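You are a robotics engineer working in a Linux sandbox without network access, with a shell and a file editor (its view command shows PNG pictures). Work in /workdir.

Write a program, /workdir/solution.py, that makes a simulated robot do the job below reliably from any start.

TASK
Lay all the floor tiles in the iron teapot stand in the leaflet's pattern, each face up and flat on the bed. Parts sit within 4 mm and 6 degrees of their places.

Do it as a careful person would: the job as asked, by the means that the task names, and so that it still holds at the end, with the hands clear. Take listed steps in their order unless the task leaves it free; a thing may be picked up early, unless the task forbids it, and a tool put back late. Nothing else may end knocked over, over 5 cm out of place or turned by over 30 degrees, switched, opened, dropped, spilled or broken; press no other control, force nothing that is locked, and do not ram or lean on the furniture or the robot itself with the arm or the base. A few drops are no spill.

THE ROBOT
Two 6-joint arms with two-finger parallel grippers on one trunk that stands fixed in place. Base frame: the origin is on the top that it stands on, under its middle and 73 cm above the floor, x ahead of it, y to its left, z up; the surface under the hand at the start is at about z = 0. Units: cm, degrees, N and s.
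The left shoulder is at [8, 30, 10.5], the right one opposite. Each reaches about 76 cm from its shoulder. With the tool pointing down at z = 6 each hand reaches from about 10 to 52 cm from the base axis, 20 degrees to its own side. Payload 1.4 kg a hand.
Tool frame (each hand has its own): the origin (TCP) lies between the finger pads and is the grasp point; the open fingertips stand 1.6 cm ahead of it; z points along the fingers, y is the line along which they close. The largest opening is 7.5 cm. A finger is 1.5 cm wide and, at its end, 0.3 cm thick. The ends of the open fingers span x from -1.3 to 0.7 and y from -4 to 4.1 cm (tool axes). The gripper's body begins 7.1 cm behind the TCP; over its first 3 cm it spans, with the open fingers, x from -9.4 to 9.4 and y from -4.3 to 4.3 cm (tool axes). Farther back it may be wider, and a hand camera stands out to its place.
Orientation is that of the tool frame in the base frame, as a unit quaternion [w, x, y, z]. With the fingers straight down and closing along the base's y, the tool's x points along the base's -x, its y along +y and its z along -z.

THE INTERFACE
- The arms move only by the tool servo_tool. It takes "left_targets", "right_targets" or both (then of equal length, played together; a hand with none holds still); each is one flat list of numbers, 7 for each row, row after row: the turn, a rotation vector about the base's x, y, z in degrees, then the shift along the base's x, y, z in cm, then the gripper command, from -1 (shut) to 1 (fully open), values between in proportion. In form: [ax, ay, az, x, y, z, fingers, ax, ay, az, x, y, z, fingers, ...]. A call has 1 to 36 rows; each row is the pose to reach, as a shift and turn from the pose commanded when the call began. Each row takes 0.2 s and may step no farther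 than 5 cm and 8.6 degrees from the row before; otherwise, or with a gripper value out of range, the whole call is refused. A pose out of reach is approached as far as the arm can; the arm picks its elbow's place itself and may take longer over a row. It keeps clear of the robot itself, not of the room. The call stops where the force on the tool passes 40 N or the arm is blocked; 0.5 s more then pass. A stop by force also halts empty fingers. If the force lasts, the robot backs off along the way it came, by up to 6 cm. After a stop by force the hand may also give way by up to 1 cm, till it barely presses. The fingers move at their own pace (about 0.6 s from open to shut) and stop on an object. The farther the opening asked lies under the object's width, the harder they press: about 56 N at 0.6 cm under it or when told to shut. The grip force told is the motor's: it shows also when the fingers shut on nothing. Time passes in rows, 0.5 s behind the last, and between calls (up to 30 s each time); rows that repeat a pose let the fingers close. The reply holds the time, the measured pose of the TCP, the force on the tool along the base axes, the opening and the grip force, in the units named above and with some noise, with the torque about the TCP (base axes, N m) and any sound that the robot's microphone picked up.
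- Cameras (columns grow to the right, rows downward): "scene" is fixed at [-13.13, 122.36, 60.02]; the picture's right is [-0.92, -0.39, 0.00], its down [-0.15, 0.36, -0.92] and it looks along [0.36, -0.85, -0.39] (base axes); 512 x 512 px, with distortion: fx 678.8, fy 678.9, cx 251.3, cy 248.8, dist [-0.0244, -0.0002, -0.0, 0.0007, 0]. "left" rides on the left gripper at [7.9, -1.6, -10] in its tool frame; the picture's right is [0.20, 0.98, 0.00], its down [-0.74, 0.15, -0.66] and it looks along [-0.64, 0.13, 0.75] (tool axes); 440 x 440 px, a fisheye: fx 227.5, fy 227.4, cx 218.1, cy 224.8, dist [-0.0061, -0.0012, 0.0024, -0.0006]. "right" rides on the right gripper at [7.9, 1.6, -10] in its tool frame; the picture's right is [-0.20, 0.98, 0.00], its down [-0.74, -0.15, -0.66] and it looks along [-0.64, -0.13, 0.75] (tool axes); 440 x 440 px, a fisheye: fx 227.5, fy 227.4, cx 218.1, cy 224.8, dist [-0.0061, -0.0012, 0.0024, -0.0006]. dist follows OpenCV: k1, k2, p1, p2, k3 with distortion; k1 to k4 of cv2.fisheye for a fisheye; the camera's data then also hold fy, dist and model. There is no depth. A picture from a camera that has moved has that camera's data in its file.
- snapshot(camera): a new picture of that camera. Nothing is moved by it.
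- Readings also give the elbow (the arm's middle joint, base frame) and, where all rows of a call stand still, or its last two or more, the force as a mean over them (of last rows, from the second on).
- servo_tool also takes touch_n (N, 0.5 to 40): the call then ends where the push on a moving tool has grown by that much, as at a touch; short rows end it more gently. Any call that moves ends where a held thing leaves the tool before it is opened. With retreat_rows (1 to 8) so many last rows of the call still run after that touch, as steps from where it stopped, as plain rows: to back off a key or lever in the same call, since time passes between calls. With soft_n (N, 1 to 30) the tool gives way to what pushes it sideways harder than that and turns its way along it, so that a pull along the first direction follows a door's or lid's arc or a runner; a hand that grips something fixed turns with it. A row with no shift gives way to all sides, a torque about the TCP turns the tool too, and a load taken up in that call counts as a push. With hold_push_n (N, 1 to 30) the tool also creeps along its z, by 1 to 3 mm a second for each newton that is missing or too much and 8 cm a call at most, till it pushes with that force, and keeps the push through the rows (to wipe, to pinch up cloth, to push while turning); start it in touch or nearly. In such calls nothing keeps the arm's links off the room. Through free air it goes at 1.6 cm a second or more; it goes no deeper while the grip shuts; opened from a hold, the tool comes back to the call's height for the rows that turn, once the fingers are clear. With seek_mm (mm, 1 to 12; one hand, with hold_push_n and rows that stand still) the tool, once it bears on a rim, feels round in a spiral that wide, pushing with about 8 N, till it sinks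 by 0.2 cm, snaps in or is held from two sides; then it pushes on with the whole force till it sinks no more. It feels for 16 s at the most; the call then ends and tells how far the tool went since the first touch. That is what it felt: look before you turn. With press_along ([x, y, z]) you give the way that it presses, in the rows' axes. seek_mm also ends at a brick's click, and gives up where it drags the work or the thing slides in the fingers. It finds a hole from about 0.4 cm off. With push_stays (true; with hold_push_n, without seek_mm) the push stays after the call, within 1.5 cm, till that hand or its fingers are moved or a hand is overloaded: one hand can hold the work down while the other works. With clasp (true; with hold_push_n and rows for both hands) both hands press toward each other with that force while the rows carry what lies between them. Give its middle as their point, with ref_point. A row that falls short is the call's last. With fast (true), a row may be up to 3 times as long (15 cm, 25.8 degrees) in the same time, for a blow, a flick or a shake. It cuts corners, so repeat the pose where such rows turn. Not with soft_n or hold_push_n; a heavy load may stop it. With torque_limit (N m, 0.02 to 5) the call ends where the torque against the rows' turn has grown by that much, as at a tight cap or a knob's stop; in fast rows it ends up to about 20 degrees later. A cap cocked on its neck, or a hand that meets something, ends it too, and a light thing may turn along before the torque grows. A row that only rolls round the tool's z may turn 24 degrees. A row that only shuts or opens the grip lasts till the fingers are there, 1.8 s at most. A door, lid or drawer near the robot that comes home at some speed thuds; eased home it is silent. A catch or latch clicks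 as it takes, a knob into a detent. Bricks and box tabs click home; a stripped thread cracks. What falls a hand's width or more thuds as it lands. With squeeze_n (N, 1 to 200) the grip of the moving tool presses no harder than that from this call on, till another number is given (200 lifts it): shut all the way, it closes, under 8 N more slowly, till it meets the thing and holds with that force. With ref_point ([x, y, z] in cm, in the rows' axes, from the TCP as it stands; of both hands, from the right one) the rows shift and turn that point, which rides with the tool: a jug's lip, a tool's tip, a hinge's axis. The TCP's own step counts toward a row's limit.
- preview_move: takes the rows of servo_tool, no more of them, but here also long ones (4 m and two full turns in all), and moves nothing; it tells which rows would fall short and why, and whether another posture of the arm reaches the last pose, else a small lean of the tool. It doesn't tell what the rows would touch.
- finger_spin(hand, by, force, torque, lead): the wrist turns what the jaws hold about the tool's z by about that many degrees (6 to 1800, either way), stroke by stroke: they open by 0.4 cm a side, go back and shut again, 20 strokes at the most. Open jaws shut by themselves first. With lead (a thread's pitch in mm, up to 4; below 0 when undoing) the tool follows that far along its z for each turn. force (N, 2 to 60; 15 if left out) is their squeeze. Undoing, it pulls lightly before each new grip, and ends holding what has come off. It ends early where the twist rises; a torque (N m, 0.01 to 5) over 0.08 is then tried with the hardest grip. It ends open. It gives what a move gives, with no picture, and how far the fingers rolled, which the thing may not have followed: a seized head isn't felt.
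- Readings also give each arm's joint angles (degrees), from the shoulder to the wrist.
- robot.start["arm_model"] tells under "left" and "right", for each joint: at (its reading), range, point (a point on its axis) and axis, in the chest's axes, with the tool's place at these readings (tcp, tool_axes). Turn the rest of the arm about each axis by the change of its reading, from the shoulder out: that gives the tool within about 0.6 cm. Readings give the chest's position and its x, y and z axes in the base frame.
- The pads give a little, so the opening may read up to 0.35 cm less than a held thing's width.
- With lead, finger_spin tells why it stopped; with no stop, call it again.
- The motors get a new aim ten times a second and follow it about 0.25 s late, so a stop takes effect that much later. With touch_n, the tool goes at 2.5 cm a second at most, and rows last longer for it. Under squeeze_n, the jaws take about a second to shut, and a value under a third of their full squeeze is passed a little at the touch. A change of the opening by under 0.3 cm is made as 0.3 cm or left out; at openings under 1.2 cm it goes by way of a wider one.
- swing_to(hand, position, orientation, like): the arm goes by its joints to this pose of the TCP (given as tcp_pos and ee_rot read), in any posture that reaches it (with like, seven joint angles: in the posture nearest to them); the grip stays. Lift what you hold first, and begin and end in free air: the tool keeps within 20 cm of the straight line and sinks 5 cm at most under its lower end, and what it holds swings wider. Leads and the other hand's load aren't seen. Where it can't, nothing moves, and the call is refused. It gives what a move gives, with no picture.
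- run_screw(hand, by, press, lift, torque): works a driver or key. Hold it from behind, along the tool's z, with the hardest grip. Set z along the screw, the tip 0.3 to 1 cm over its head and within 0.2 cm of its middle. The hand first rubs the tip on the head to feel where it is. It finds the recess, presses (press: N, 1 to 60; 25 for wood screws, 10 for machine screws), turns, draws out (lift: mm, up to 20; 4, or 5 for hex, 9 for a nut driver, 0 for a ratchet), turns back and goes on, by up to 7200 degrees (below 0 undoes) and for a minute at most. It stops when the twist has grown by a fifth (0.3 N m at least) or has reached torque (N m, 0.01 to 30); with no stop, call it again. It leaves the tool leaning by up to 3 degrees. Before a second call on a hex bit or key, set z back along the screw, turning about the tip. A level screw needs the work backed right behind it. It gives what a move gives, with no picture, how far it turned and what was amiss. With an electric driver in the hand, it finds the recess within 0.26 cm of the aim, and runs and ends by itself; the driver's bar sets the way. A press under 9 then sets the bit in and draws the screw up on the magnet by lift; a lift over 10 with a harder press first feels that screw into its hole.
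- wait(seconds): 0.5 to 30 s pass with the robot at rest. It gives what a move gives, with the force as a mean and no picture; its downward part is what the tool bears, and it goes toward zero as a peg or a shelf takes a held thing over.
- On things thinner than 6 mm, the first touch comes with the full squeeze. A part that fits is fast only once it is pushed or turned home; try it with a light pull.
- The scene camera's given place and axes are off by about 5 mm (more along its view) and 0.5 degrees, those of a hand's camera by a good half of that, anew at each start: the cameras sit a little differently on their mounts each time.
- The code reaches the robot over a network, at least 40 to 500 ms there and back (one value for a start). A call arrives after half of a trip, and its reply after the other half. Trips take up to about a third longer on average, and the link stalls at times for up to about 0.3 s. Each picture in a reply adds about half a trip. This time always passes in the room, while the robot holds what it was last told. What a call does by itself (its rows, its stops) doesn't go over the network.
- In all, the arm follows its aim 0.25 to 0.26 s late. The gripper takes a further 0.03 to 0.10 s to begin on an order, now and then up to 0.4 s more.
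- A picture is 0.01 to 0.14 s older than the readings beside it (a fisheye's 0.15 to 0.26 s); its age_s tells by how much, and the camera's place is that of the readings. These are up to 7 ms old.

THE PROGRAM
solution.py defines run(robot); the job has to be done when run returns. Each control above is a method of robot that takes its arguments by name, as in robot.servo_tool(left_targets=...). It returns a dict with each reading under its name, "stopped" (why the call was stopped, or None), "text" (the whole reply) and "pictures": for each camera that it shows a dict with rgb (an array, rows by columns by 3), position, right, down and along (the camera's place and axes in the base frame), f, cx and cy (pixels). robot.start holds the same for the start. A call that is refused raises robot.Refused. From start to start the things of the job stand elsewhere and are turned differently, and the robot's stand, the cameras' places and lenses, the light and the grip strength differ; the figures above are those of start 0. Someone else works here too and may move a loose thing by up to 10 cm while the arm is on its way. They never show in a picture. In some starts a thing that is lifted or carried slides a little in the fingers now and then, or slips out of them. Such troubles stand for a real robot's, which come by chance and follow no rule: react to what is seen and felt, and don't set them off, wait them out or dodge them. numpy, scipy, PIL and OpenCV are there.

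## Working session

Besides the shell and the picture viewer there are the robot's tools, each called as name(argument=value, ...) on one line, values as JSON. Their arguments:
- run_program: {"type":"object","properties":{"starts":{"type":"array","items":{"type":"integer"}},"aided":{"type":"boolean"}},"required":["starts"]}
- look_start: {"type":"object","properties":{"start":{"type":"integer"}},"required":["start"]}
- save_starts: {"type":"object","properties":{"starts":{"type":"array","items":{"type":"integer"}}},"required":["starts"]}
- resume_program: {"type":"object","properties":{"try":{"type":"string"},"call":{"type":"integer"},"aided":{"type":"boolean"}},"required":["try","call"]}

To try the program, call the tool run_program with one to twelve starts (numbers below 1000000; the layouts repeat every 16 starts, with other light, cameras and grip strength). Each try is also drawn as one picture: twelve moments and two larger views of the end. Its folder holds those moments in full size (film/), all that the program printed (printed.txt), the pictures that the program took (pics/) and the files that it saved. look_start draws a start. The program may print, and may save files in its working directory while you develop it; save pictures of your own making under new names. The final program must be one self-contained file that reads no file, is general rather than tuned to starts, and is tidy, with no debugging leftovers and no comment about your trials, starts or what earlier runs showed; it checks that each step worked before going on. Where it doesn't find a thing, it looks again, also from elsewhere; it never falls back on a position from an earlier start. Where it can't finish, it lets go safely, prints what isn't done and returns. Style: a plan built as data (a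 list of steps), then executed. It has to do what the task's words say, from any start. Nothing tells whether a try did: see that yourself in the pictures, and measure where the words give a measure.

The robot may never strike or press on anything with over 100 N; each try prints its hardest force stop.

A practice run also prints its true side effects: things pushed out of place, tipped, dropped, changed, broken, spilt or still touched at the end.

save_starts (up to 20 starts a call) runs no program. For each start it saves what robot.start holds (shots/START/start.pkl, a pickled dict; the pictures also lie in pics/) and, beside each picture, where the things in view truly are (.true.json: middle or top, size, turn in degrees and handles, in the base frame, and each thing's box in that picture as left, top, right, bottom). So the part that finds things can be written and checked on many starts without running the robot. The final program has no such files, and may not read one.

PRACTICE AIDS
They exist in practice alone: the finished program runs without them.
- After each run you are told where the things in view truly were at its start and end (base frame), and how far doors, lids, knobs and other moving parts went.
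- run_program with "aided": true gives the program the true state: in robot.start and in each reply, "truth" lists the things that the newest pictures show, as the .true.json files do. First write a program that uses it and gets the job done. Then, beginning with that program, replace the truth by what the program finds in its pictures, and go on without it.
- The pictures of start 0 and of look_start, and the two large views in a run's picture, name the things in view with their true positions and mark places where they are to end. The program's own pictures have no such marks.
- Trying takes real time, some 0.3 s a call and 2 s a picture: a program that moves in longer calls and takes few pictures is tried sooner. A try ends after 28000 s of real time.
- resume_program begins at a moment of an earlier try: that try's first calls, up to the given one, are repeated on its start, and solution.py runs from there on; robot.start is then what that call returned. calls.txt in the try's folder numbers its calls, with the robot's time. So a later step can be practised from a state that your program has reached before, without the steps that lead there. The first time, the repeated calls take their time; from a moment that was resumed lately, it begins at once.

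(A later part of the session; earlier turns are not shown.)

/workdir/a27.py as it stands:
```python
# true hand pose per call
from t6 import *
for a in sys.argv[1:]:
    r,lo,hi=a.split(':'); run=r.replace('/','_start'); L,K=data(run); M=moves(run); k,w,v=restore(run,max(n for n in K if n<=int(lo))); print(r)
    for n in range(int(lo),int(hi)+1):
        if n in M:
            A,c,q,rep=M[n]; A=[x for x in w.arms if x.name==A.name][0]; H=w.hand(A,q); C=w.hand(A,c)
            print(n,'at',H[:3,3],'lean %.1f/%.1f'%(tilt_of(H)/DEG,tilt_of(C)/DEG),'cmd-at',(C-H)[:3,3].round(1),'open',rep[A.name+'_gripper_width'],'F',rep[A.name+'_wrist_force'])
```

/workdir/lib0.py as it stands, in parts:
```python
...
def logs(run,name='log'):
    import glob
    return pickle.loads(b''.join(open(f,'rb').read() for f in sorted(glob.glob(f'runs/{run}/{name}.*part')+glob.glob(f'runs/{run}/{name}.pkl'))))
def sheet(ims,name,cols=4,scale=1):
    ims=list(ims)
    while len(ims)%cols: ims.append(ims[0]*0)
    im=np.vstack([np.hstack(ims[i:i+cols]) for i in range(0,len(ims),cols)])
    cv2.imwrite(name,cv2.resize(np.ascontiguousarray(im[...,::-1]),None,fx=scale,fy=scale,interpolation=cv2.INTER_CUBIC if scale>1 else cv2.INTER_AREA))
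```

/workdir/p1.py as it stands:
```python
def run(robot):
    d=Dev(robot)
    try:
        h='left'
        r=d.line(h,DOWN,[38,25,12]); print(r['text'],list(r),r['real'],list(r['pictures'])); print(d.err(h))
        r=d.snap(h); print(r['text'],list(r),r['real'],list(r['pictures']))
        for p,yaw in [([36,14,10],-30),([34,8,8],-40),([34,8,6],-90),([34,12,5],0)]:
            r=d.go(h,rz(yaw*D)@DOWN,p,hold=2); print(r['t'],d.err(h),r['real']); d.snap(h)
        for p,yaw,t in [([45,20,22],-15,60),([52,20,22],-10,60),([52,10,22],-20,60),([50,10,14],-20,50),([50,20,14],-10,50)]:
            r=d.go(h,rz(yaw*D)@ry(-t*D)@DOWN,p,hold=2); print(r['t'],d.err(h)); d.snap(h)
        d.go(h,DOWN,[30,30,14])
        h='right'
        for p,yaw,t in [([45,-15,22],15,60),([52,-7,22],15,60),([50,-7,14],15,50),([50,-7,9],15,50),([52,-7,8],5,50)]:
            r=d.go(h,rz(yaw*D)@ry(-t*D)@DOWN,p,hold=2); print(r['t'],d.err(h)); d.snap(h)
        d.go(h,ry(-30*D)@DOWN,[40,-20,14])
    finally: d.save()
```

```bash
cd /workdir && cat src/80_skills.py
```

```text
# ------------------------------------------------------------------------------------ the work

SQUEEZE = 15  # N
TOLERANCE = 0.5, 7  # cm and degrees: what the task allows, and what a picture may be off by
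FEELING = 0.13 * np.array([0 * X, X, -X, Y, -Y])
# Postures close to an arm's foot, to look from before anything is known:
# the first joint's angle, the fingertips' height, the hand's tilt and its roll.
FIRST_LOOKS = [(-90, 14, 0, 0), (-35, 14, 0, 0), (20, 14, 0, 0), (75, 14, 0, 0), (60, 22, 35, 0),
               (20, 22, 35, 0), (-15, 22, 35, 0), (-50, 22, 35, 0), (-45, 12, 0, -100), (50, 12, 0, 100)]


class Worker:
    """The steps of the job. Each one checks its result and raises Trouble if that is wrong."""

    def __init__(self, robot):
        self.world = World(robot, [Arm(robot, "left", 1), Arm(robot, "right", -1)])
        self.mover = Mover(self.world)
        self.choose = Chooser(self.world, self.mover)
        self.surveys = 0

    # Finding things

    def survey(self):
        """Looks all round from both arms, and learns their errors and where things are."""
        world, mover, views = self.world, self.mover, []
        askew, self.surveys = 12 * ((self.surveys + 1) % 3 - 1), self.surveys + 1

        def go(arm, q):
            mover.follow(arm, mover.sweep(arm, arm.commanded(), q))
        for arm in world.arms:
            if world.stand:
                mover.park(arm)
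            go(arm, arm.posture(arm.joints[0], 17, 14))
            mover.find_aim(arm, arm.commanded())
        for arm in world.arms:
            for heading, up, tilt, roll in FIRST_LOOKS:
                go(arm, arm.posture(heading * DEG, 17, up, tilt * DEG, (roll + askew) * DEG))
                views.append(world.picture(arm))
            go(arm, arm.parked)
        world.learn(views)
        self.count_tiles()

    def looks(self, point, count):
        """Pictures of a point, each from another side."""
        for arm, hand in islice(self.choose.viewpoints(point), count):
            try:
                self.mover.travel(arm, hand)
            except NoWay:
                continue
            if arm.grip < OPEN and not self.world.held(arm):
                arm.set_fingers(OPEN)
            yield self.world.look(arm)

    def confirm(self, tile):
        """Looks at a tile from close by, and forgets it if it isn't there."""
        point = self.world.pose(tile)[:3, 3] + THICK * Z
        for view in self.looks(point, 4 if tile.bearer else 2):
            if tile.seen_in is view or tile not in self.world.things:
                return
        self.world.forget(tile)

    def find_stand(self):
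        world = self.world
        if not any(map(world.shows_stand, self.looks(world.pose(world.stand)[:3, 3], 20))):
            raise Trouble("the stand isn't to be seen")

    def search_near(self, point):
        """Looks at a place from several sides, for tiles that may have fallen onto something."""
        world = self.world
        before = Counter({tile: tile.trust for tile in world.tiles})
        views = list(self.looks(point, 5))
        for tile in world.tiles:
            if (tile.kind in world.lost_at and not tile.bearer and apart(world.pose(tile), shift(point)) < 9
                    and tile.trust - before[tile] < len(views) - 1):
                world.forget(tile)
        for kind in world.missing().elements():
            seek(world, kind, views, point)

    def count_tiles(self):
        """Makes sure of doubtful tiles and looks for missing ones, unless a fallen one may cover them."""
        world, stand = self.world, self.world.pose(self.world.stand)
        near = [apply(stand, x * X + RIM * Z) for x in (-7, 7) if world.counted]
        afar = [apply(stand @ level(0, 0, n * np.pi / 4), out * X) for out in (40, 22) for n in range(8)]
        for number, point in enumerate(list(world.lost_at.values())):
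            if not world.fallen and (number == 0 or world.missing()):
                self.search_near(point)
        while not world.fallen:
            for tile in sorted(world.tiles, key=lambda tile: (tile.trust > 2, -tile.nearest)):
                if world.is_doubtful(tile):
                    self.confirm(tile)
            if not world.missing():
                world.counted, world.lost_at = True, {}
                return self.choose.note_table()
            if near:
                self.search_near(near.pop())
            elif afar:
                list(self.looks(afar.pop(), 1))
            else:
                raise Trouble("not found: " + ", ".join(kind.name for kind in world.missing()))

    # Fetching

    def gather(self):
        """Brings the tiles that lie beyond an upright grip's reach nearer, the nearest first."""
        world, choose = self.world, self.choose

        def distance(tile):
            return choose.reach_of(world.pose(tile))
        for _ in range(50):
            far = sorted((tile for tile in world.loose()
                          if distance(tile) > 42 and not choose.grips_on(tile)), key=distance)
            if not far:
                return
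            if far[0].nearest > CLOSE_UP + 8:
                self.confirm(far[0])
                far[0].nearest = CLOSE_UP
            else:
                self.make_handy(far, PATTERN)
            self.count_tiles()
        raise Trouble("some tiles are still out of reach")

    def make_handy(self, tiles, slots):
        """Moves one of the tiles to where it is better placed for one of the slots."""
        for tile in tiles:
            takes = self.choose.grips_on(tile, SLANTED)
            wanted = {grip: cost for slot in slots if slot.kind is tile.kind
                      for grip, cost in self.choose.grips_in(slot).items()}
            carry = self.choose.aside(tile, takes, wanted) or self.choose.aside(tile, takes)
            if carry:
                self.take(tile, carry.take)
                return self.set_aside(carry)
        for tile in tiles:
            push = self.choose.push(tile)
            if push:
                return self.push(push)
        self.confirm(tiles[0])
        raise Trouble(f"no hand can get at a {tiles[0].kind.name}")

    def arrive(self, arm, hand, tile, opening=0.0):
        """Travels to over a pose and makes sure of the tile there; tells how far off that lies."""
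        world, expected = self.world, self.world.pose(tile)
        self.mover.travel(arm, above(arm, hand))
        if not self.mover.gets_to(arm, opening, hand):
            raise NoWay(f"the {arm.name} hand can't come down to a {tile.kind.name}")
        if not world.shows_tile(world.look(arm), tile):
            tile.trust = 1
            raise Trouble(f"a {tile.kind.name} isn't to be seen where it lay")
        if not is_near(world.pose(tile), expected, 1.0, 10):
            raise Trouble(f"a {tile.kind.name} doesn't lie as it was last seen")
        return shift((world.pose(tile) - expected)[:3, 3])

    def push(self, push):
        """Draws the shut fingertips along the table, and a tile before them."""
        world, mover, arm, tile = self.world, self.mover, push.arm, push.thing
        tile.failures.update([arm, push.manner])
        arm.set_fingers(0, squeeze_n=SQUEEZE)
        start = self.arrive(arm, push.start, tile) @ push.start
        press = 0.2 + 1.4 * np.sin(tilt_of(start)) ** 4
        way = [mover.reach(arm, shift(part * push.stroke) @ start)
               for part in np.linspace(0.05, 1, 24) ** 1.5]
        mover.alight(arm, start)
        mover.trail(arm, [q + mover.by_shoulder(arm, q, press) for q in way])
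        mover.lift_off(arm)
        pushed = shift(push.stroke - RUN_UP * unit(push.stroke)) @ world.pose(tile)
        world.put(tile, level(*flatten(pushed)), doubts(1.5, 0.005, 0.02, 20))
        tile.failures.clear()
        if world.look(arm) is not tile.seen_in:
            self.confirm(tile)

    def tow_stand(self):
        """Draws the stand a little nearer if it stands where some of its slots are out of reach."""
        world, mover = self.world, self.mover
        for _ in range(3):
            push = self.choose.out_of_reach() and self.choose.tow()
            if not push:
                return
            push.arm.set_fingers(0, squeeze_n=SQUEEZE)
            mover.travel(push.arm, above(push.arm, push.start))
            mover.alight(push.arm, push.start)
            mover.shove(push.arm, push.stroke)
            mover.glide(push.arm, push.arm.hand(push.arm.joints))
            mover.lift_off(push.arm)
            world.put(world.stand, shift(push.stroke) @ world.pose(world.stand), LYING)
            world.stir()
            self.find_stand()

    def take(self, tile, grip):
        """Pinches a tile by its upper edge, measures how it sits in the fingers and lifts it."""
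        world, mover, arm, width = self.world, self.mover, grip.arm, width_of(tile.kind)
        tile.failures[grip] += 1
        arm.grip = OPEN
        self.arrive(arm, world.pose(tile) @ grip.pose(), tile, width + SLACKS[0])
        slack = self.choose.slack(grip, tile.kind, world.pose(tile), mover.gauge(arm, [tile]))
        if not slack:
            raise Trouble(f"no room for the fingers at a {tile.kind.name}")
        arm.set_fingers(width + slack)
        if grip.tilt in UPRIGHT or tile in world.fallen:
            mover.settle(arm, mover.reach(arm, world.pose(tile) @ grip.pose()), 0.16, 0.09)
        else:
            mover.alight(arm, world.pose(tile) @ grip.pose())
        arm.set_fingers(0, squeeze_n=SQUEEZE)
        world.loosen(tile, ASKEW if tile in world.fallen else doubts(0.12, 0, 0, 1.5))
        measured = world.look(arm) is tile.seen_in
        if abs(arm.opening - width) > 0.3 or tile not in world.things:
            raise Trouble(f"the fingers missed a {tile.kind.name}")
        if measured:
            world.put(tile, world.pose(tile), doubts(0.02, 0.02, 0.3, 0.3), arm)
        else:
            world.put(tile, world.hand(arm) @ inv(grip.pose()), 1.5 * ASKEW, arm)
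        mover.lift_off(arm)
        tile.failures.clear()

    def hand_for(self, tile, goal):
        """The pose of the hand that puts the held tile at the goal."""
        return goal @ inv(self.world.pose(tile)) @ self.world.hand(tile.bearer)

    def let_go(self, tile, bearer=None):
        """Leaves the held tile on the table or in the stand, and looks how it lies."""
        world, arm = self.world, tile.bearer
        lying = level(*flatten(world.pose(tile)), BED if bearer else 0.0)
        world.put(tile, lying, SET_DOWN, bearer)
        arm.set_fingers(arm.opening + 0.7)
        self.mover.lift_off(arm)
        arm.set_fingers(OPEN)
        if world.look(arm) is not tile.seen_in:
            self.confirm(tile)
        if tile not in world.things:
            raise Trouble(f"a {tile.kind.name} doesn't lie where it was set down")

    def set_aside(self, carry):
        tile, arm = carry.tile, carry.take.arm
        self.mover.travel(arm, above(arm, carry.goal @ carry.leave.pose()))
        self.world.look(arm)
        if not self.choose.is_free(placed(tile.kind.outline, carry.goal), tile, 0.5):
            raise Trouble(f"the spot for a {tile.kind.name} is taken")
        self.mover.alight(arm, self.hand_for(tile, tile.kind.turned_like(carry.goal, self.world.pose(tile))))
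        self.let_go(tile)

    # Laying

    def lay(self, slot):
        """Puts a tile into the slot unless one is there, and sets it right."""
        world = self.world
        if not world.tile_in(slot):
            self.tow_stand()
            self.make_room(slot)
            self.bring(slot)
        for _ in range(3):
            if not world.lies_right(slot, 0.33, 4.5):
                self.set_right(slot)
        tile = world.tile_in(slot)
        if tile and not world.lies_right(slot, *TOLERANCE) and self.choose.grips_on(tile):
            world.unlay(tile)
        if not world.tile_in(slot):
            raise Trouble(f"the {slot} isn't in its place")

    def make_room(self, slot):
        """Pushes back the laid tiles that crowd a slot."""
        for other in PATTERN:
            tile, entry = self.world.tile_in(other), placed(slot.kind.outline, self.choose.way_in(slot))
            if tile and gap(entry, self.world.outline(tile)) < 0.05:
                self.set_right(other)

    def bring(self, slot):
        world, kind = self.world, slot.kind
        for _ in range(8):
            if kind in world.missing():
                raise Trouble(f"a {kind.name} has gone from its place")
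            carry = self.choose.into(slot, world.loose(kind))
            if carry:
                break
            self.make_handy(world.loose(kind), [slot])
        else:
            raise Trouble(f"no grip brings a {kind.name} into its place")
        tile, arm = carry.tile, carry.take.arm
        self.take(tile, carry.take)
        self.mover.travel(arm, above(arm, world.pose(world.stand) @ slot.pose @ carry.leave.pose()))
        self.check_hold(tile)
        self.insert(tile, slot)
        self.centre(tile, slot)
        self.let_go(tile, world.stand)
        if tile.support < 0.95:
            Seeker(world, tile, list(self.looks(world.pose(tile)[:3, 3] + THICK * Z, 3))).check_flat()

    def check_hold(self, tile):
        """Looks at the tile in the fingers and at the stand under it."""
        world = self.world
        view = world.look(tile.bearer)
        slip = world.state[tile.part]
        if tile.seen_in is not view or norm(slip[:3]) > 0.55 or norm(slip[3:]) > 6 * DEG:
            raise Trouble(f"a {tile.kind.name} has slipped in the fingers")
        if not world.shows_stand(view):
            raise Trouble("the stand isn't where it was")

    def hover(self, tile, goal, height):
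        """Settles the held tile where the shoulder alone will lower it to its goal."""
        mover, arm = self.mover, tile.bearer

        def posture():
            low = mover.reach(arm, self.hand_for(tile, goal()))
            return low - mover.by_shoulder(arm, low, height)
        for _ in range(3):
            mover.settle(arm, posture(), 0.05, 0.2)
            self.check_hold(tile)
            miss = untwist(inv(arm.hand(posture())) @ arm.hand(arm.joints))
            if max(norm(miss[:2]), abs(miss[5]) * tile.kind.radius) < 0.07:
                return

    def insert(self, tile, slot):
        """Lowers the held tile into its slot, feeling round for the way in if it catches."""
        world, mover, arm = self.world, self.mover, tile.bearer
        height = BED + THICK + 0.65 - slot.mouth

        def mouth():
            return slot.kind.turned_like(self.choose.way_in(slot), world.pose(tile))
        self.hover(tile, mouth, height)
        mover.sink(arm, height + 0.3)
        for offset in FEELING:
            if self.depth_in(tile, slot) > 0.25:
                break
            mover.unload(arm)
            self.check_hold(tile)
            mover.slide(arm, world.pose(tile), mouth() @ shift(offset))
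            mover.sink(arm, 0.5)
        world.stir()
        self.check_hold(tile)
        if self.depth_in(tile, slot) < 0.2 or apart(world.pose(tile), mouth()) > 1:
            raise Trouble("it doesn't go in")

    def depth_in(self, tile, slot):
        """How far the highest corner of the held tile's underside is below the slot's mouth."""
        return slot.mouth - apply(self.world.pose(tile), raised(tile.kind.outline, 0))[:, 2].max()

    def centre(self, tile, slot):
        """Slides the held tile, just clear of what bore it, to its exact place."""
        world, mover, arm = self.world, self.mover, tile.bearer
        mover.unload(arm)
        for _ in range(2):
            mover.slide(arm, world.pose(tile), world.goal(tile, slot.aim))
            self.check_hold(tile)
            if apart(world.pose(tile), world.goal(tile, slot.aim)) < 0.09:
                break
        if self.depth_in(tile, slot) < 0.1:
            mover.sink(arm, 0.2)
        if self.depth_in(tile, slot) < 0.1:
            raise Trouble("it doesn't go in")
        world.stir()

    def nudge(self, push):
        """Pushes a tile by a measured length with the shut fingertips."""
        world, mover, arm, tile = self.world, self.mover, push.arm, push.thing
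        arm.set_fingers(0, squeeze_n=SQUEEZE)
        q = mover.reach(arm, self.arrive(arm, push.start, tile) @ push.start)
        mover.settle(arm, q - mover.by_shoulder(arm, q, 1.7), 0.07, 0.3)
        mover.sink(arm, 1.7)
        mover.unload(arm)
        mover.slide(arm, world.hand(arm), level(*flatten(shift(push.stroke) @ push.start)))
        mover.lift_off(arm)
        arm.set_fingers(OPEN)
        world.stir()
        pushed = shift(push.stroke - NUDGE_GAP * unit(push.stroke)) @ world.pose(tile)
        world.put(tile, pushed, 1.3 * SET_DOWN, tile.bearer)

    def set_right(self, slot):
        tile = self.world.tile_in(slot)
        push = tile and self.choose.toward(tile, self.world.goal(tile, slot.aim))
        if push:
            self.nudge(push)
            self.confirm(tile)

    def inspect(self):
        """Looks at every tile in the stand once more, and sets right what isn't."""
        last_seen = {tile: tile.seen_in for tile in self.world.laid}
        for tile, view in last_seen.items():
            if tile.seen_in is view:
                self.confirm(tile)
        for slot in PATTERN:
            self.lay(slot)
        wrong = [str(slot) for slot in PATTERN if not self.world.lies_right(slot, *TOLERANCE)]
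        if wrong:
            raise Trouble("not right: " + ", ".join(wrong))

    # After trouble

    def recover(self):
        """Frees the hands, finds the stand and the tiles again and picks up those that have fallen."""
        world = self.world
        if not world.counted:
            return
        self.raise_hands()
        self.find_stand()
        self.empty_hands()
        for stray in set(world.laid) - set(map(world.tile_in, PATTERN)):
            world.unlay(stray)
        for _ in range(6):
            self.count_tiles()
            self.park_hands()
            if not world.fallen:
                return
            self.rescue(world.fallen[0])
        raise Trouble("a fallen tile can't be picked up")

    def rescue(self, tile):
        """Carries a fallen tile to the bare table, or else pushes it to where it has more room."""
        world, choose = self.world, self.choose
        roll = tile.kind not in TILES and choose.roll(tile)
        carry = roll or choose.aside(tile, choose.grips_on(tile) or choose.grips_on(tile, SLANTED))
        if carry:
            self.take(tile, carry.take)
            world.stir()
            return self.tip_over(carry) if roll else self.set_aside(carry)
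        push = choose.clearing(tile)
        if push:
            self.nudge(push)
        return world.forget(tile)

    def tip_over(self, carry):
        """Leans the held tile on the table and draws the fingers away. It then has to be found anew."""
        world, mover, tile, arm = self.world, self.mover, carry.tile, carry.take.arm
        mover.travel(arm, shift(4 * Z) @ self.hand_for(tile, carry.goal))
        mover.alight(arm, self.hand_for(tile, carry.goal))
        world.forget(tile)
        arm.set_fingers(arm.opening + 0.7)
        mover.slip_out(arm, way_out(carry.goal))

    def raise_hands(self):
        for arm in self.world.arms:
            tile = self.world.held(arm)
            if tile:
                arm.set_fingers(0)
                if arm.opening < 1:
                    self.world.forget(tile)
            elif arm.opening > arm.grip + 0.5:
                arm.set_fingers(arm.opening + 0.7)
            self.mover.rise(arm)
            if arm.adrift:
                self.mover.regain(arm)

    def empty_hands(self):
        for arm in self.world.arms:
            tile = self.world.held(arm)
            if tile:
                hand = self.hand_for(tile, np.eye(4))
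                grip = Grip(arm, round(flatten(hand)[2] / (90 * DEG)) % 4 * 90,
                            round(np.arcsin(hand[2, 0]) / DEG), tile.kind.height)
                carry = self.choose.aside(tile, {grip: 0})
                if carry:
                    self.set_aside(carry)
                else:
                    self.mover.sink(arm, 2)
                    self.let_go(tile)

    def park_hands(self):
        for arm in self.world.arms:
            self.mover.park(arm)

    def clear_hands(self):
        self.raise_hands()
        self.empty_hands()
        self.park_hands()
```

```bash
cd /workdir && cat dev_film.py dev_roll.py; cat runs/024_start111/trace.txt | cut -c1-200 | head -80; cat lib0.py
```

```text
_play=Arm.play; FILM=[0]
def play(a,hands,**k):
    if not FILM[0]: return _play(a,hands,**k)
    if len(hands)==8:
        for part in (hands[:2],hands[2:3],hands[3:4],hands[4:]): _play(a,part); note('film'); a.robot.snapshot(camera=a.name)
        FILM[0]=0; return
    _play(a,hands,**k); note('film'); a.robot.snapshot(camera=a.name)
Arm.play=play
_alight=Mover.alight
def alight(s,a,t):
    FILM[0]=tilt_of(t)>.8 and bool(s.world.held(a)); _alight(s,a,t)
Mover.alight=alight
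@once
def one(s,kind):
    w=s.world; c=cheapest([c for c in map(s.choose.roll,[t for t in w.loose(kind) if w.pose(t)[0,3]>14 and s.choose.reach_of(w.pose(t))<42]) if c])
    s.take(c.tile,c.take); s.tip_over(c); raise Trouble('x')
PLAN[1:]=[Step('o',one,(k,),2) for k in (SMALL,LARGE,SHORT)]
# overturn tiles on purpose, tow the stand, flip the elbow
_rng=np.random.default_rng(); DONE=set()
def once(f):
    def g(s,*a):
        if (f,a) in DONE: return
        DONE.add((f,a)); note('TEST',f.__name__,*[getattr(x,'name',x) for x in a]); return f(s,*a)
    return g
@once
def flip(s):
    for a,h in product(s.world.arms,(0,30,-30,60,-60)):
        q=np.array([h,55,30,20,90,0])*DEG; q2=q+np.array([0,15.9,-32.5,16.6,0,0])*DEG
        if min(s.mover.gauge(a)(x,OPEN) for x in (q,q2))>2:
            s.mover.park(s.mover.other(a)); s.mover.swing(a,q)
            a.raise_elbow(q2); note('flip',a.joints/DEG); a.adrift=True; raise Trouble('FORCED FLIP')
    note('no flip',s.mover.gauge(a)(q,OPEN))
@once
def tow(s,n):
    f=s.choose.out_of_reach
    def g(*a): del s.choose.out_of_reach; return [1]
    s.choose.out_of_reach=g; s.tow_stand()
@once
def overturn(s,kind,n):
    w=s.world; c=cheapest([c for c in map(s.choose.roll,[t for t in w.loose(kind) if w.pose(t)[0,3]>14 and s.choose.reach_of(w.pose(t))<42]) if c])
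    if not c: return note('no roll')
    s.take(c.tile,c.take); s.tip_over(c); s.count_tiles(); s.park_hands()
    if w.fallen:
        w.fallen[0].back*=-1; s.rescue(w.fallen[0])
    raise Trouble('OVERTURNED')
O=lambda k,n=0: Step('over',overturn,(k,n),5); P=[replace(p,tries=5) for p in PLAN[2:6]]
PLAN[1:]=[Step('tow',tow,(0,),3),*([O(LONG),P[0]] if _rng.random()<.5 else [P[0],O(LONG)]),P[1],O(SHORT),P[2],Step('tow',tow,(1,),3),*(O(TILES[i]) for i in 2+_rng.permutation(4))]
  48   learn 16 leaflet 1.11 stand [33.28  4.8  88.9 ]18; large triangle [ 14.66  46.1  -93.4 ]4; short border [ 38.38  32.04 103.84]10; small triangle [  26.46   26.18 -127.24]7; red flower [45.56 47
  48 confirm small triangle [ 58.28  34.7  -84.04]
  51   confirm GONE
  54 confirm blue flower [56.54 34.98 34.3 ]
  57   confirm blue flower [56.5  34.61 33.5 ]
  57 TEST one small triangle
  57 take small triangle [  26.44   26.18 -127.23] left 180 0
  69   take [-0.03  0.   -0.05  0.15  0.09  0.35] open 2.31
  69 tip_over [29.65 25.61  1.11] away [-1.75  3.03  0.5 ] q [-34.43  13.19 142.24  33.72  23.27  -6.41]
  72 film
  74 film
  76 film
  78 film
  80 film
  82 film
  84 film
  86 film
  87   sink ['[ 10.35   1.24  -0.37  67.22 168.65] lag [ 0.14  1.39  0.01  0.46  2.34 -0.63]']
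  88 film
  90 film
  92 film
  94 film
  96 film
  98 film
 101 !! o: x
 105   find_stand stand [33.29  4.79 88.88]
 105 search_near [29.71 25.2   1.2 ]
 122 TEST one large triangle
 134 take large triangle [ 40.87 -25.85 -37.75] right 0 0
 145   take [-0.13 -0.01 -0.01  0.08  0.15 -0.03] open 3.37
 145 tip_over [ 39.38 -26.07   1.65] away [-1.75 -3.03  0.5 ] q [-24.4   27.59 127.87  11.4   18.62  11.08]
 148 film
 150 film
 152 film
 154 film
 155   sink ['[ -27.2    -4.8     0.52   74.19 -119.66] lag [ 0.26  1.82 -0.18  0.66  0.63 -0.83]']
 156 film
 158 film
 160 film
 162 film
 164 film
 166 film
 169 !! o: x
 174   find_stand stand [33.3   4.8  88.94]
 174 search_near [ 39.45 -26.21   1.2 ]
 194 TEST one short border
 194 take short border [ 28.5  -15.32 168.35] right 180 0
 205   take [-0.02  0.04 -0.07 -0.23  0.01 -0.16] open 2.05
 205 tip_over [33.18 -1.92  3.09] away [-0.06 -3.5   0.5 ] q [ 20.1   24.45 132.66 -21.97  28.13  45.08]
 208 film
 210 film
 212 film
 214 film
 215   sink ['[ 5.18  0.08  1.45 71.64 -0.63] lag [ 0.12  1.76 -0.44  1.44  0.37 -0.8 ]']
 216 film
 218 film
 220 film
 222 film
 224 film
 226 film
 229 !! o: x
 234   find_stand stand [33.31  4.8  88.94]
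 234 search_near [33.08 -1.93  1.2 ]
 252   best_pose short border merit 1.06 [33.18 -1.35  1.49] z 1.47 tilt 1
 252   best_pose short border on its face merit 0.08 [ 19.64   7.74 154.43] z 2.53 tilt 38
 252   best_pose short border on its edge merit 0.76 [  33.19   -1.24 -178.51] z 0.60 tilt 10
 252   enter short border [33.18 -1.38  1.49] z 1.5 tilt 1
 254 rescue short border [33.18 -1.38  1.49]
 254 take short border [33.18 -1.38  1.49] right 0 0
 267   take [-0.02 -0.04  0.09 -0.72  0.3  -0.2 ] open 2.05
 267 set_aside [ 32.5  -15.     1.49]
 274   sink ['[-7.93  0.48 -1.38  0.45  2.68] lag [ 0.07  1.87  0.26 -0.5   0.04  0.14]']
 280   let_go 
 280 search_near [33.08 -1.93  1.2 ]
import pickle, json, numpy as np, cv2
def load(s):
    d=pickle.load(open(f'shots/{s}/start.pkl','rb'))
    t={}
    allt=[]
    for c in ['scene','left','right']:
        for th in json.load(open(f'shots/{s}/pics/000_{c}.true.json'))['things']:
            key=(th['name'],tuple(th.get('centre',th.get('top'))))
            if key not in t: t[key]=th; allt.append(th)
    return d,allt
def logs(run,name='log'):
    import glob
    return pickle.loads(b''.join(open(f,'rb').read() for f in sorted(glob.glob(f'runs/{run}/{name}.*part')+glob.glob(f'runs/{run}/{name}.pkl'))))
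def sheet(ims,name,cols=4,scale=1):
    ims=list(ims)
    while len(ims)%cols: ims.append(ims[0]*0)
    im=np.vstack([np.hstack(ims[i:i+cols]) for i in range(0,len(ims),cols)])
    cv2.imwrite(name,cv2.resize(np.ascontiguousarray(im[...,::-1]),None,fx=scale,fy=scale,interpolation=cv2.INTER_CUBIC if scale>1 else cv2.INTER_AREA))
```

```bash
cd /workdir && cat > a31.py <<'E'
import sys,lib0,numpy as np,cv2
run,ns=sys.argv[1].split(':'); L=lib0.logs(run)
x0,y0,x1,y1=map(int,sys.argv[2].split(',')) if len(sys.argv)>2 else (0,0,440,440)
ims=[]
for n in map(int,ns.split(',')):
    p=list(L[n][2]['pictures'].values())[0]; im=np.ascontiguousarray(p['rgb'][y0:y1,x0:x1]).copy()
    cv2.putText(im,str(n),(2,12),0,.4,(255,0,0),1); ims.append(im)
lib0.sheet(ims,'v/a.png',int(sys.argv[4]) if len(sys.argv)>4 else 4,float(sys.argv[3]) if len(sys.argv)>3 else 1)
E
python a31.py 024_start111:149,155,157,159,161,163,165,167 130,130,330,330 1.8
```

```text
(no output)
```

View /workdir/v/a.png

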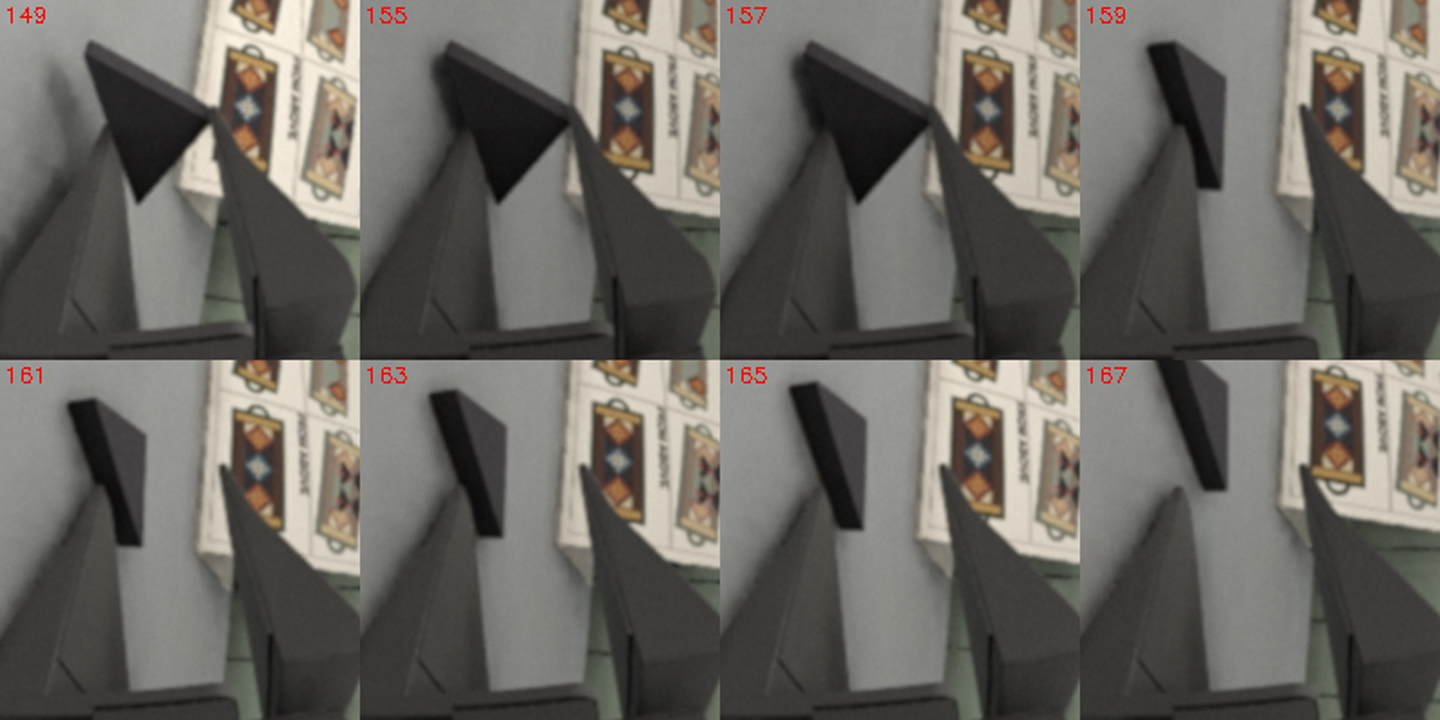

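```bash
cd /workdir && python a31.py 024_start111:209,215,217,219,221,227 60,60,380,380 1.4 3; python a27.py 024_start111:206:228 2>&1 | cut -c1-170
```

```text
024_start111
207 at [33.4  -2.68  7.57] lean 70.2/71.3 cmd-at [-0.2 -0.1 -0. ] open 2.05 F [0.0, 0.2, 1.8]
208 at [33.87 -2.55  5.1 ] lean 71.3/72.2 cmd-at [-0.4 -0.1 -0.1] open 2.05 F [0.3, 0.2, 2.3]
210 at [33.33 -2.69  4.45] lean 71.4/72.2 cmd-at [0.1 0.  0.5] open 2.05 F [-0.7, -0.4, 0.6]
212 at [33.01 -2.81  3.19] lean 71.3/70.7 cmd-at [-0.1 -0.  -0.7] open 2.05 F [-5.0, -2.5, 5.7]
214 at [33.   -2.83  3.19] lean 71.4/70.5 cmd-at [-0.1 -0.  -1. ] open 2.05 F [-4.8, -1.7, 5.6]
216 at [32.99 -2.81  3.24] lean 71.4/71.7 cmd-at [0.1 0.  0.1] open 2.05 F [1.2, 0.6, 0.4]
218 at [33.09 -2.74  3.65] lean 72.1/71.7 cmd-at [ 0.  -0.  -0.3] open 2.77 F [-0.1, 0.6, 0.8]
220 at [33.18 -2.84  3.65] lean 72.1/71.7 cmd-at [ 0.2 -0.2 -0.3] open 2.77 F [-0.6, 0.0, 1.1]
222 at [33.34 -2.99  3.63] lean 72.1/71.7 cmd-at [ 0.2 -0.3 -0.3] open 2.77 F [0.3, -0.2, 2.3]
224 at [33.56 -3.22  3.65] lean 72.1/71.7 cmd-at [ 0.2 -0.3 -0.3] open 2.77 F [-0.5, -0.3, 0.7]
226 at [34.51 -4.23  3.63] lean 72.0/71.7 cmd-at [ 0.2 -0.2 -0.3] open 2.77 F [-0.2, 1.0, 1.3]
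228 at [33.13 -6.12  3.48] lean 71.9/72.4 cmd-at [-0.  -0.1  0.8] open 2.77 F [0.3, 1.9, -2.4]
```

View /workdir/v/a.png

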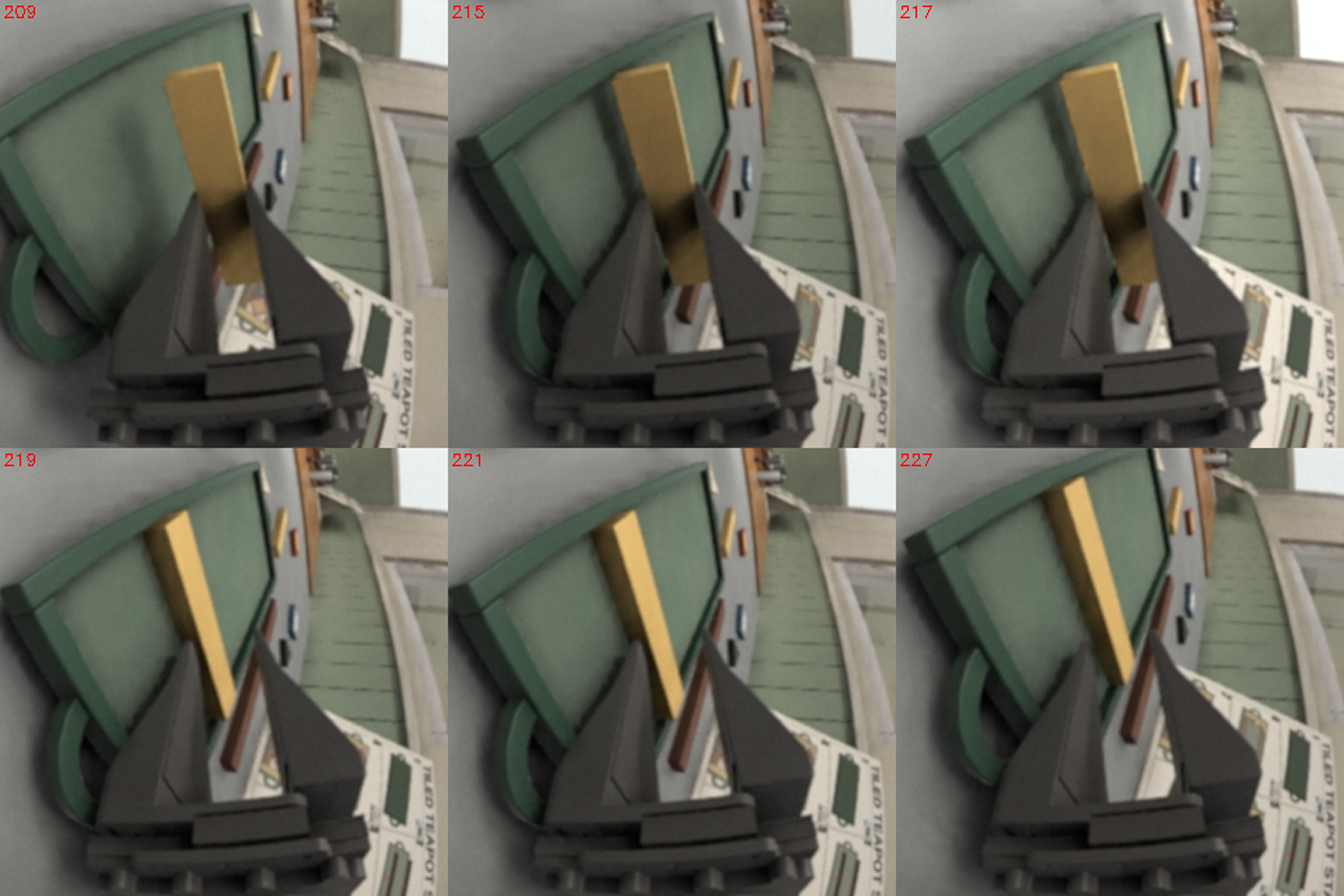

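```bash
cd /workdir && cat ed.py && cat src/55_fallen.py
```

```text
def sub(f,*pairs):
    import glob
    f=glob.glob(f'/workdir/src/{f}*')[0] if isinstance(f,int) else f; s=open(f).read()
    for a,b in zip(pairs[::2],pairs[1::2]):
        assert s.count(a)==1,(f,s.count(a),a[:80]); s=s.replace(a,b)
    open(f,'w').write(s)
def cut(f,a,b,new):
    "replace from a up to (not including) b"
    import glob
    f=glob.glob(f'/workdir/src/{f}*')[0] if isinstance(f,int) else f; s=open(f).read(); assert s.count(a)==1,(f,s.count(a),a); i=s.index(a); j=s.index(b,i+1) if b else len(s)
    open(f,'w').write(s[:i]+new+s[j:])


# ------------------------------------------------------------------------------------ fallen tiles

VIEW_SPREAD = np.diag(doubts(0.04, 0.04, 0.2, 0.2) ** 2)
LEAST_MERIT = 0.72


class Seeker:
    """Makes out a tile that may lie at any height and slant, in pictures from several sides."""

    def __init__(self, world, tile, views):
        self.world, self.tile, self.kind, self.views = world, tile, tile.kind, views
        alike = [other for other in world.tiles if other is not tile and self.kind.colour in (BEIGE, other.kind.colour)]
        self.clues = []  # for each picture: where it has the tile's colour, edges and a clear view
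        for view in views:
            change = norm(np.dstack(np.gradient(blur(view.rgb, 0.8), axis=(0, 1))), axis=2)
            colour = view.coloured(self.kind) * (0.6 + 0.4 * world.unexplained(view, alike))
            self.clues.append(np.float32(np.dstack([colour, change / (change + 8), view.clear]) * view.clear[..., None]))

    def likeness(self, points, clues):
        """How well the points fall on the tile's colour and on edges, in the pictures that show them."""
        sums = sum(sample(clue, view.pixels(points), cv2.INTER_LINEAR) for view, clue in zip(self.views, clues))
        return sums[..., :2].mean(-2) / (sums[..., 2:].mean(-2) + 0.5)

    def scores(self, frames, clues):
        top, border = (points @ frames[:, :3, :3].transpose(0, 2, 1) + frames[:, None, :3, 3]
                       for points in (self.kind.top[::3], self.kind.border))
        return self.likeness(top, clues)[:, 0] * (0.2 + self.likeness(border, clues)[:, 1])

    def guesses(self, point):
        """Poses round a point that suit the pictures: drawn at random, then bettered step by step."""
        kind, random = self.kind, np.random.default_rng(0)
        spots = random.uniform([-11, -11, 0], [11, 11, BED + THICK], (30000, 3)) + point * [1, 1, 0]
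        odds = self.likeness(spots[:, None] + kind.height * Z, self.clues)[:, 0] ** 6 + 1e-9
        frames = np.array([level(x, y, random.uniform(0, kind.period), z)
                           for x, y, z in random.choice(spots, 3000, p=odds / odds.sum(dtype=float))])
        play = np.r_[1, 1, 1, np.minimum(1 / np.ptp(kind.outline, axis=0)[::-1], 0.36 / kind.height), 1 / kind.radius]
        for step, count in zip(np.geomspace(0.6, 0.1, 8), np.geomspace(60, 8, 8).astype(int)):
            clues = [blur(clue, 5 * step) for clue in self.clues]
            frames = frames[np.argsort(-self.scores(frames, clues))[:count]]
            changes = np.array([np.eye(4), *map(twist, random.normal(0, step * play, (1500 // count, 6)))])
            frames = np.array([frame @ changes[self.scores(frame @ changes, clues).argmax()] for frame in frames])
        return [(frame, np.diag((0.2 * play) ** 2)) for frame in frames]

    def refine(self, frame, spread):
        """Fits the tile to one picture after the other: its mean support, pose and spread."""
        world, kind, supports = self.world, self.kind, []
        for view, clue in zip(self.views, self.clues):
            blockers = world.blockers(view, self.tile, frame)
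            if view.shows(apply(inv(view.camera) @ frame, kind.top)).mean() < 0.4:
                continue
            seen = view.fit(kind.edges, inv(view.camera) @ frame, spread + VIEW_SPREAD, blockers, kind.inset)
            if seen:
                top = apply(seen.pose, kind.top)
                right = view.shows(top, blockers) & (sample(clue, view.lens.project(top))[:, 0] > 0)
                supports.append(seen.support * min(1, 1.25 * right.sum() / (view.shows(top).sum() + 1)))
                if supports[-1] > 0.5:
                    frame, spread = view.camera @ seen.pose, inv(inv(spread) + 0.1 * seen.curvature)
            else:
                supports.append(0)
        return sum(supports) / max(len(supports), len(self.views) / 2), frame, spread

    def resting(self, frame):
        """The pose in which the tile would rest level on the table or the bed, if it nearly does."""
        inside = outside(faces(placed(STAND_INSIDE, self.world.pose(self.world.stand))), frame[:2, 3]) < 0
        top = frame @ shift(self.kind.height * Z)
        return level(*flatten(top), BED * inside) if self.kind.lies_flat(frame, BED * inside) else None

    def merit(self, support, frame):
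        """What speaks for a pose: more where it is level, nothing where another thing is."""
        core = apply(frame, self.kind.corners).mean(0)
        taken = any(outside(other.kind.solid @ inv(self.world.pose(other)), core) < 0
                    for other in self.world.tiles if other is not self.tile)
        return 0 if taken or core[2] < 0.3 else support + 0.06 * (self.resting(frame) is not None)

    def best_pose(self, point, *expected):
        """The merit and the pose that the pictures bear out best."""
        guesses = self.guesses(point) + [(frame, np.diag(SET_DOWN ** 2)) for frame in expected]
        fits = [self.refine(*self.refine(*guess)[1:]) for guess in guesses]
        return max(((self.merit(support, frame), frame) for support, frame, _ in fits), key=lambda fit: fit[0])

    def unlike_back(self, frame, side):
        """How far the warmth of one face of a tile on its edge is from that of a tile's back."""
        kind, warmths, weights = self.kind, [(self.kind.tone[1] + BACK_TONE[1]) / 2], [0.002]
        spots = np.vstack([kind.top * [0.8, 0, up] for up in (0.35, 0.55, 0.75)]) + side * THICK / 2 * Y
        for view in self.views:
            seen = inv(view.camera) @ frame
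            shown = view.shows(apply(seen, spots), self.world.blockers(view, self.tile, frame))
            warmths += [*sample(view.tone, view.lens.project(apply(seen, spots)))[:, 1]]
            weights += [*shown * max(0, -side * seen[:3, 1] @ unit(seen[:3, 3])) ** 2 / len(spots)]
        return abs(np.average(warmths, weights=weights) - BACK_TONE[1])

    def enter(self, frame):
        """Adds the tile to what is known: as laid if it has fallen into a free place."""
        world, tile, flat = self.world, self.tile, self.resting(frame)
        world.put(tile, frame, ASKEW)
        if flat is not None:
            in_place = any(is_near(flat, world.goal(tile, slot.pose), 1.5, 60 / self.kind.radius)
                           for slot in PATTERN if slot.kind is self.kind and not world.tile_in(slot))
            world.put(tile, flat, SET_DOWN, world.stand if in_place else None)
        if self.kind.height > THICK:
            tile.back = min((1, -1), key=lambda side: self.unlike_back(frame, side))
        tile.trust, tile.nearest = 3, CLOSE_UP
        world.things.append(tile)

    def check_flat(self):
        """Makes sure that a laid tile doesn't ride on the rim or on a neighbour."""
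        expected = self.world.pose(self.tile)
        merit, frame = self.best_pose(expected[:3, 3], expected)
        if merit > LEAST_MERIT and apply(frame, self.kind.corners)[:, 2].max() > BED + THICK + 0.4:
            self.world.put(self.tile, frame, ASKEW)
            raise Trouble(f"a {self.kind.name} doesn't lie flat")


def seek(world, kind, views, point):
    """Looks for a missing tile round a point, whichever way up it lies."""
    seekers = [Seeker(world, world.new_thing(way), views) for way in (kind, *kind.overturned())]
    merit, frame, seeker = max(((*seeker.best_pose(point), seeker) for seeker in seekers), key=lambda fit: fit[0])
    if merit > LEAST_MERIT:
        seeker.enter(frame)
```

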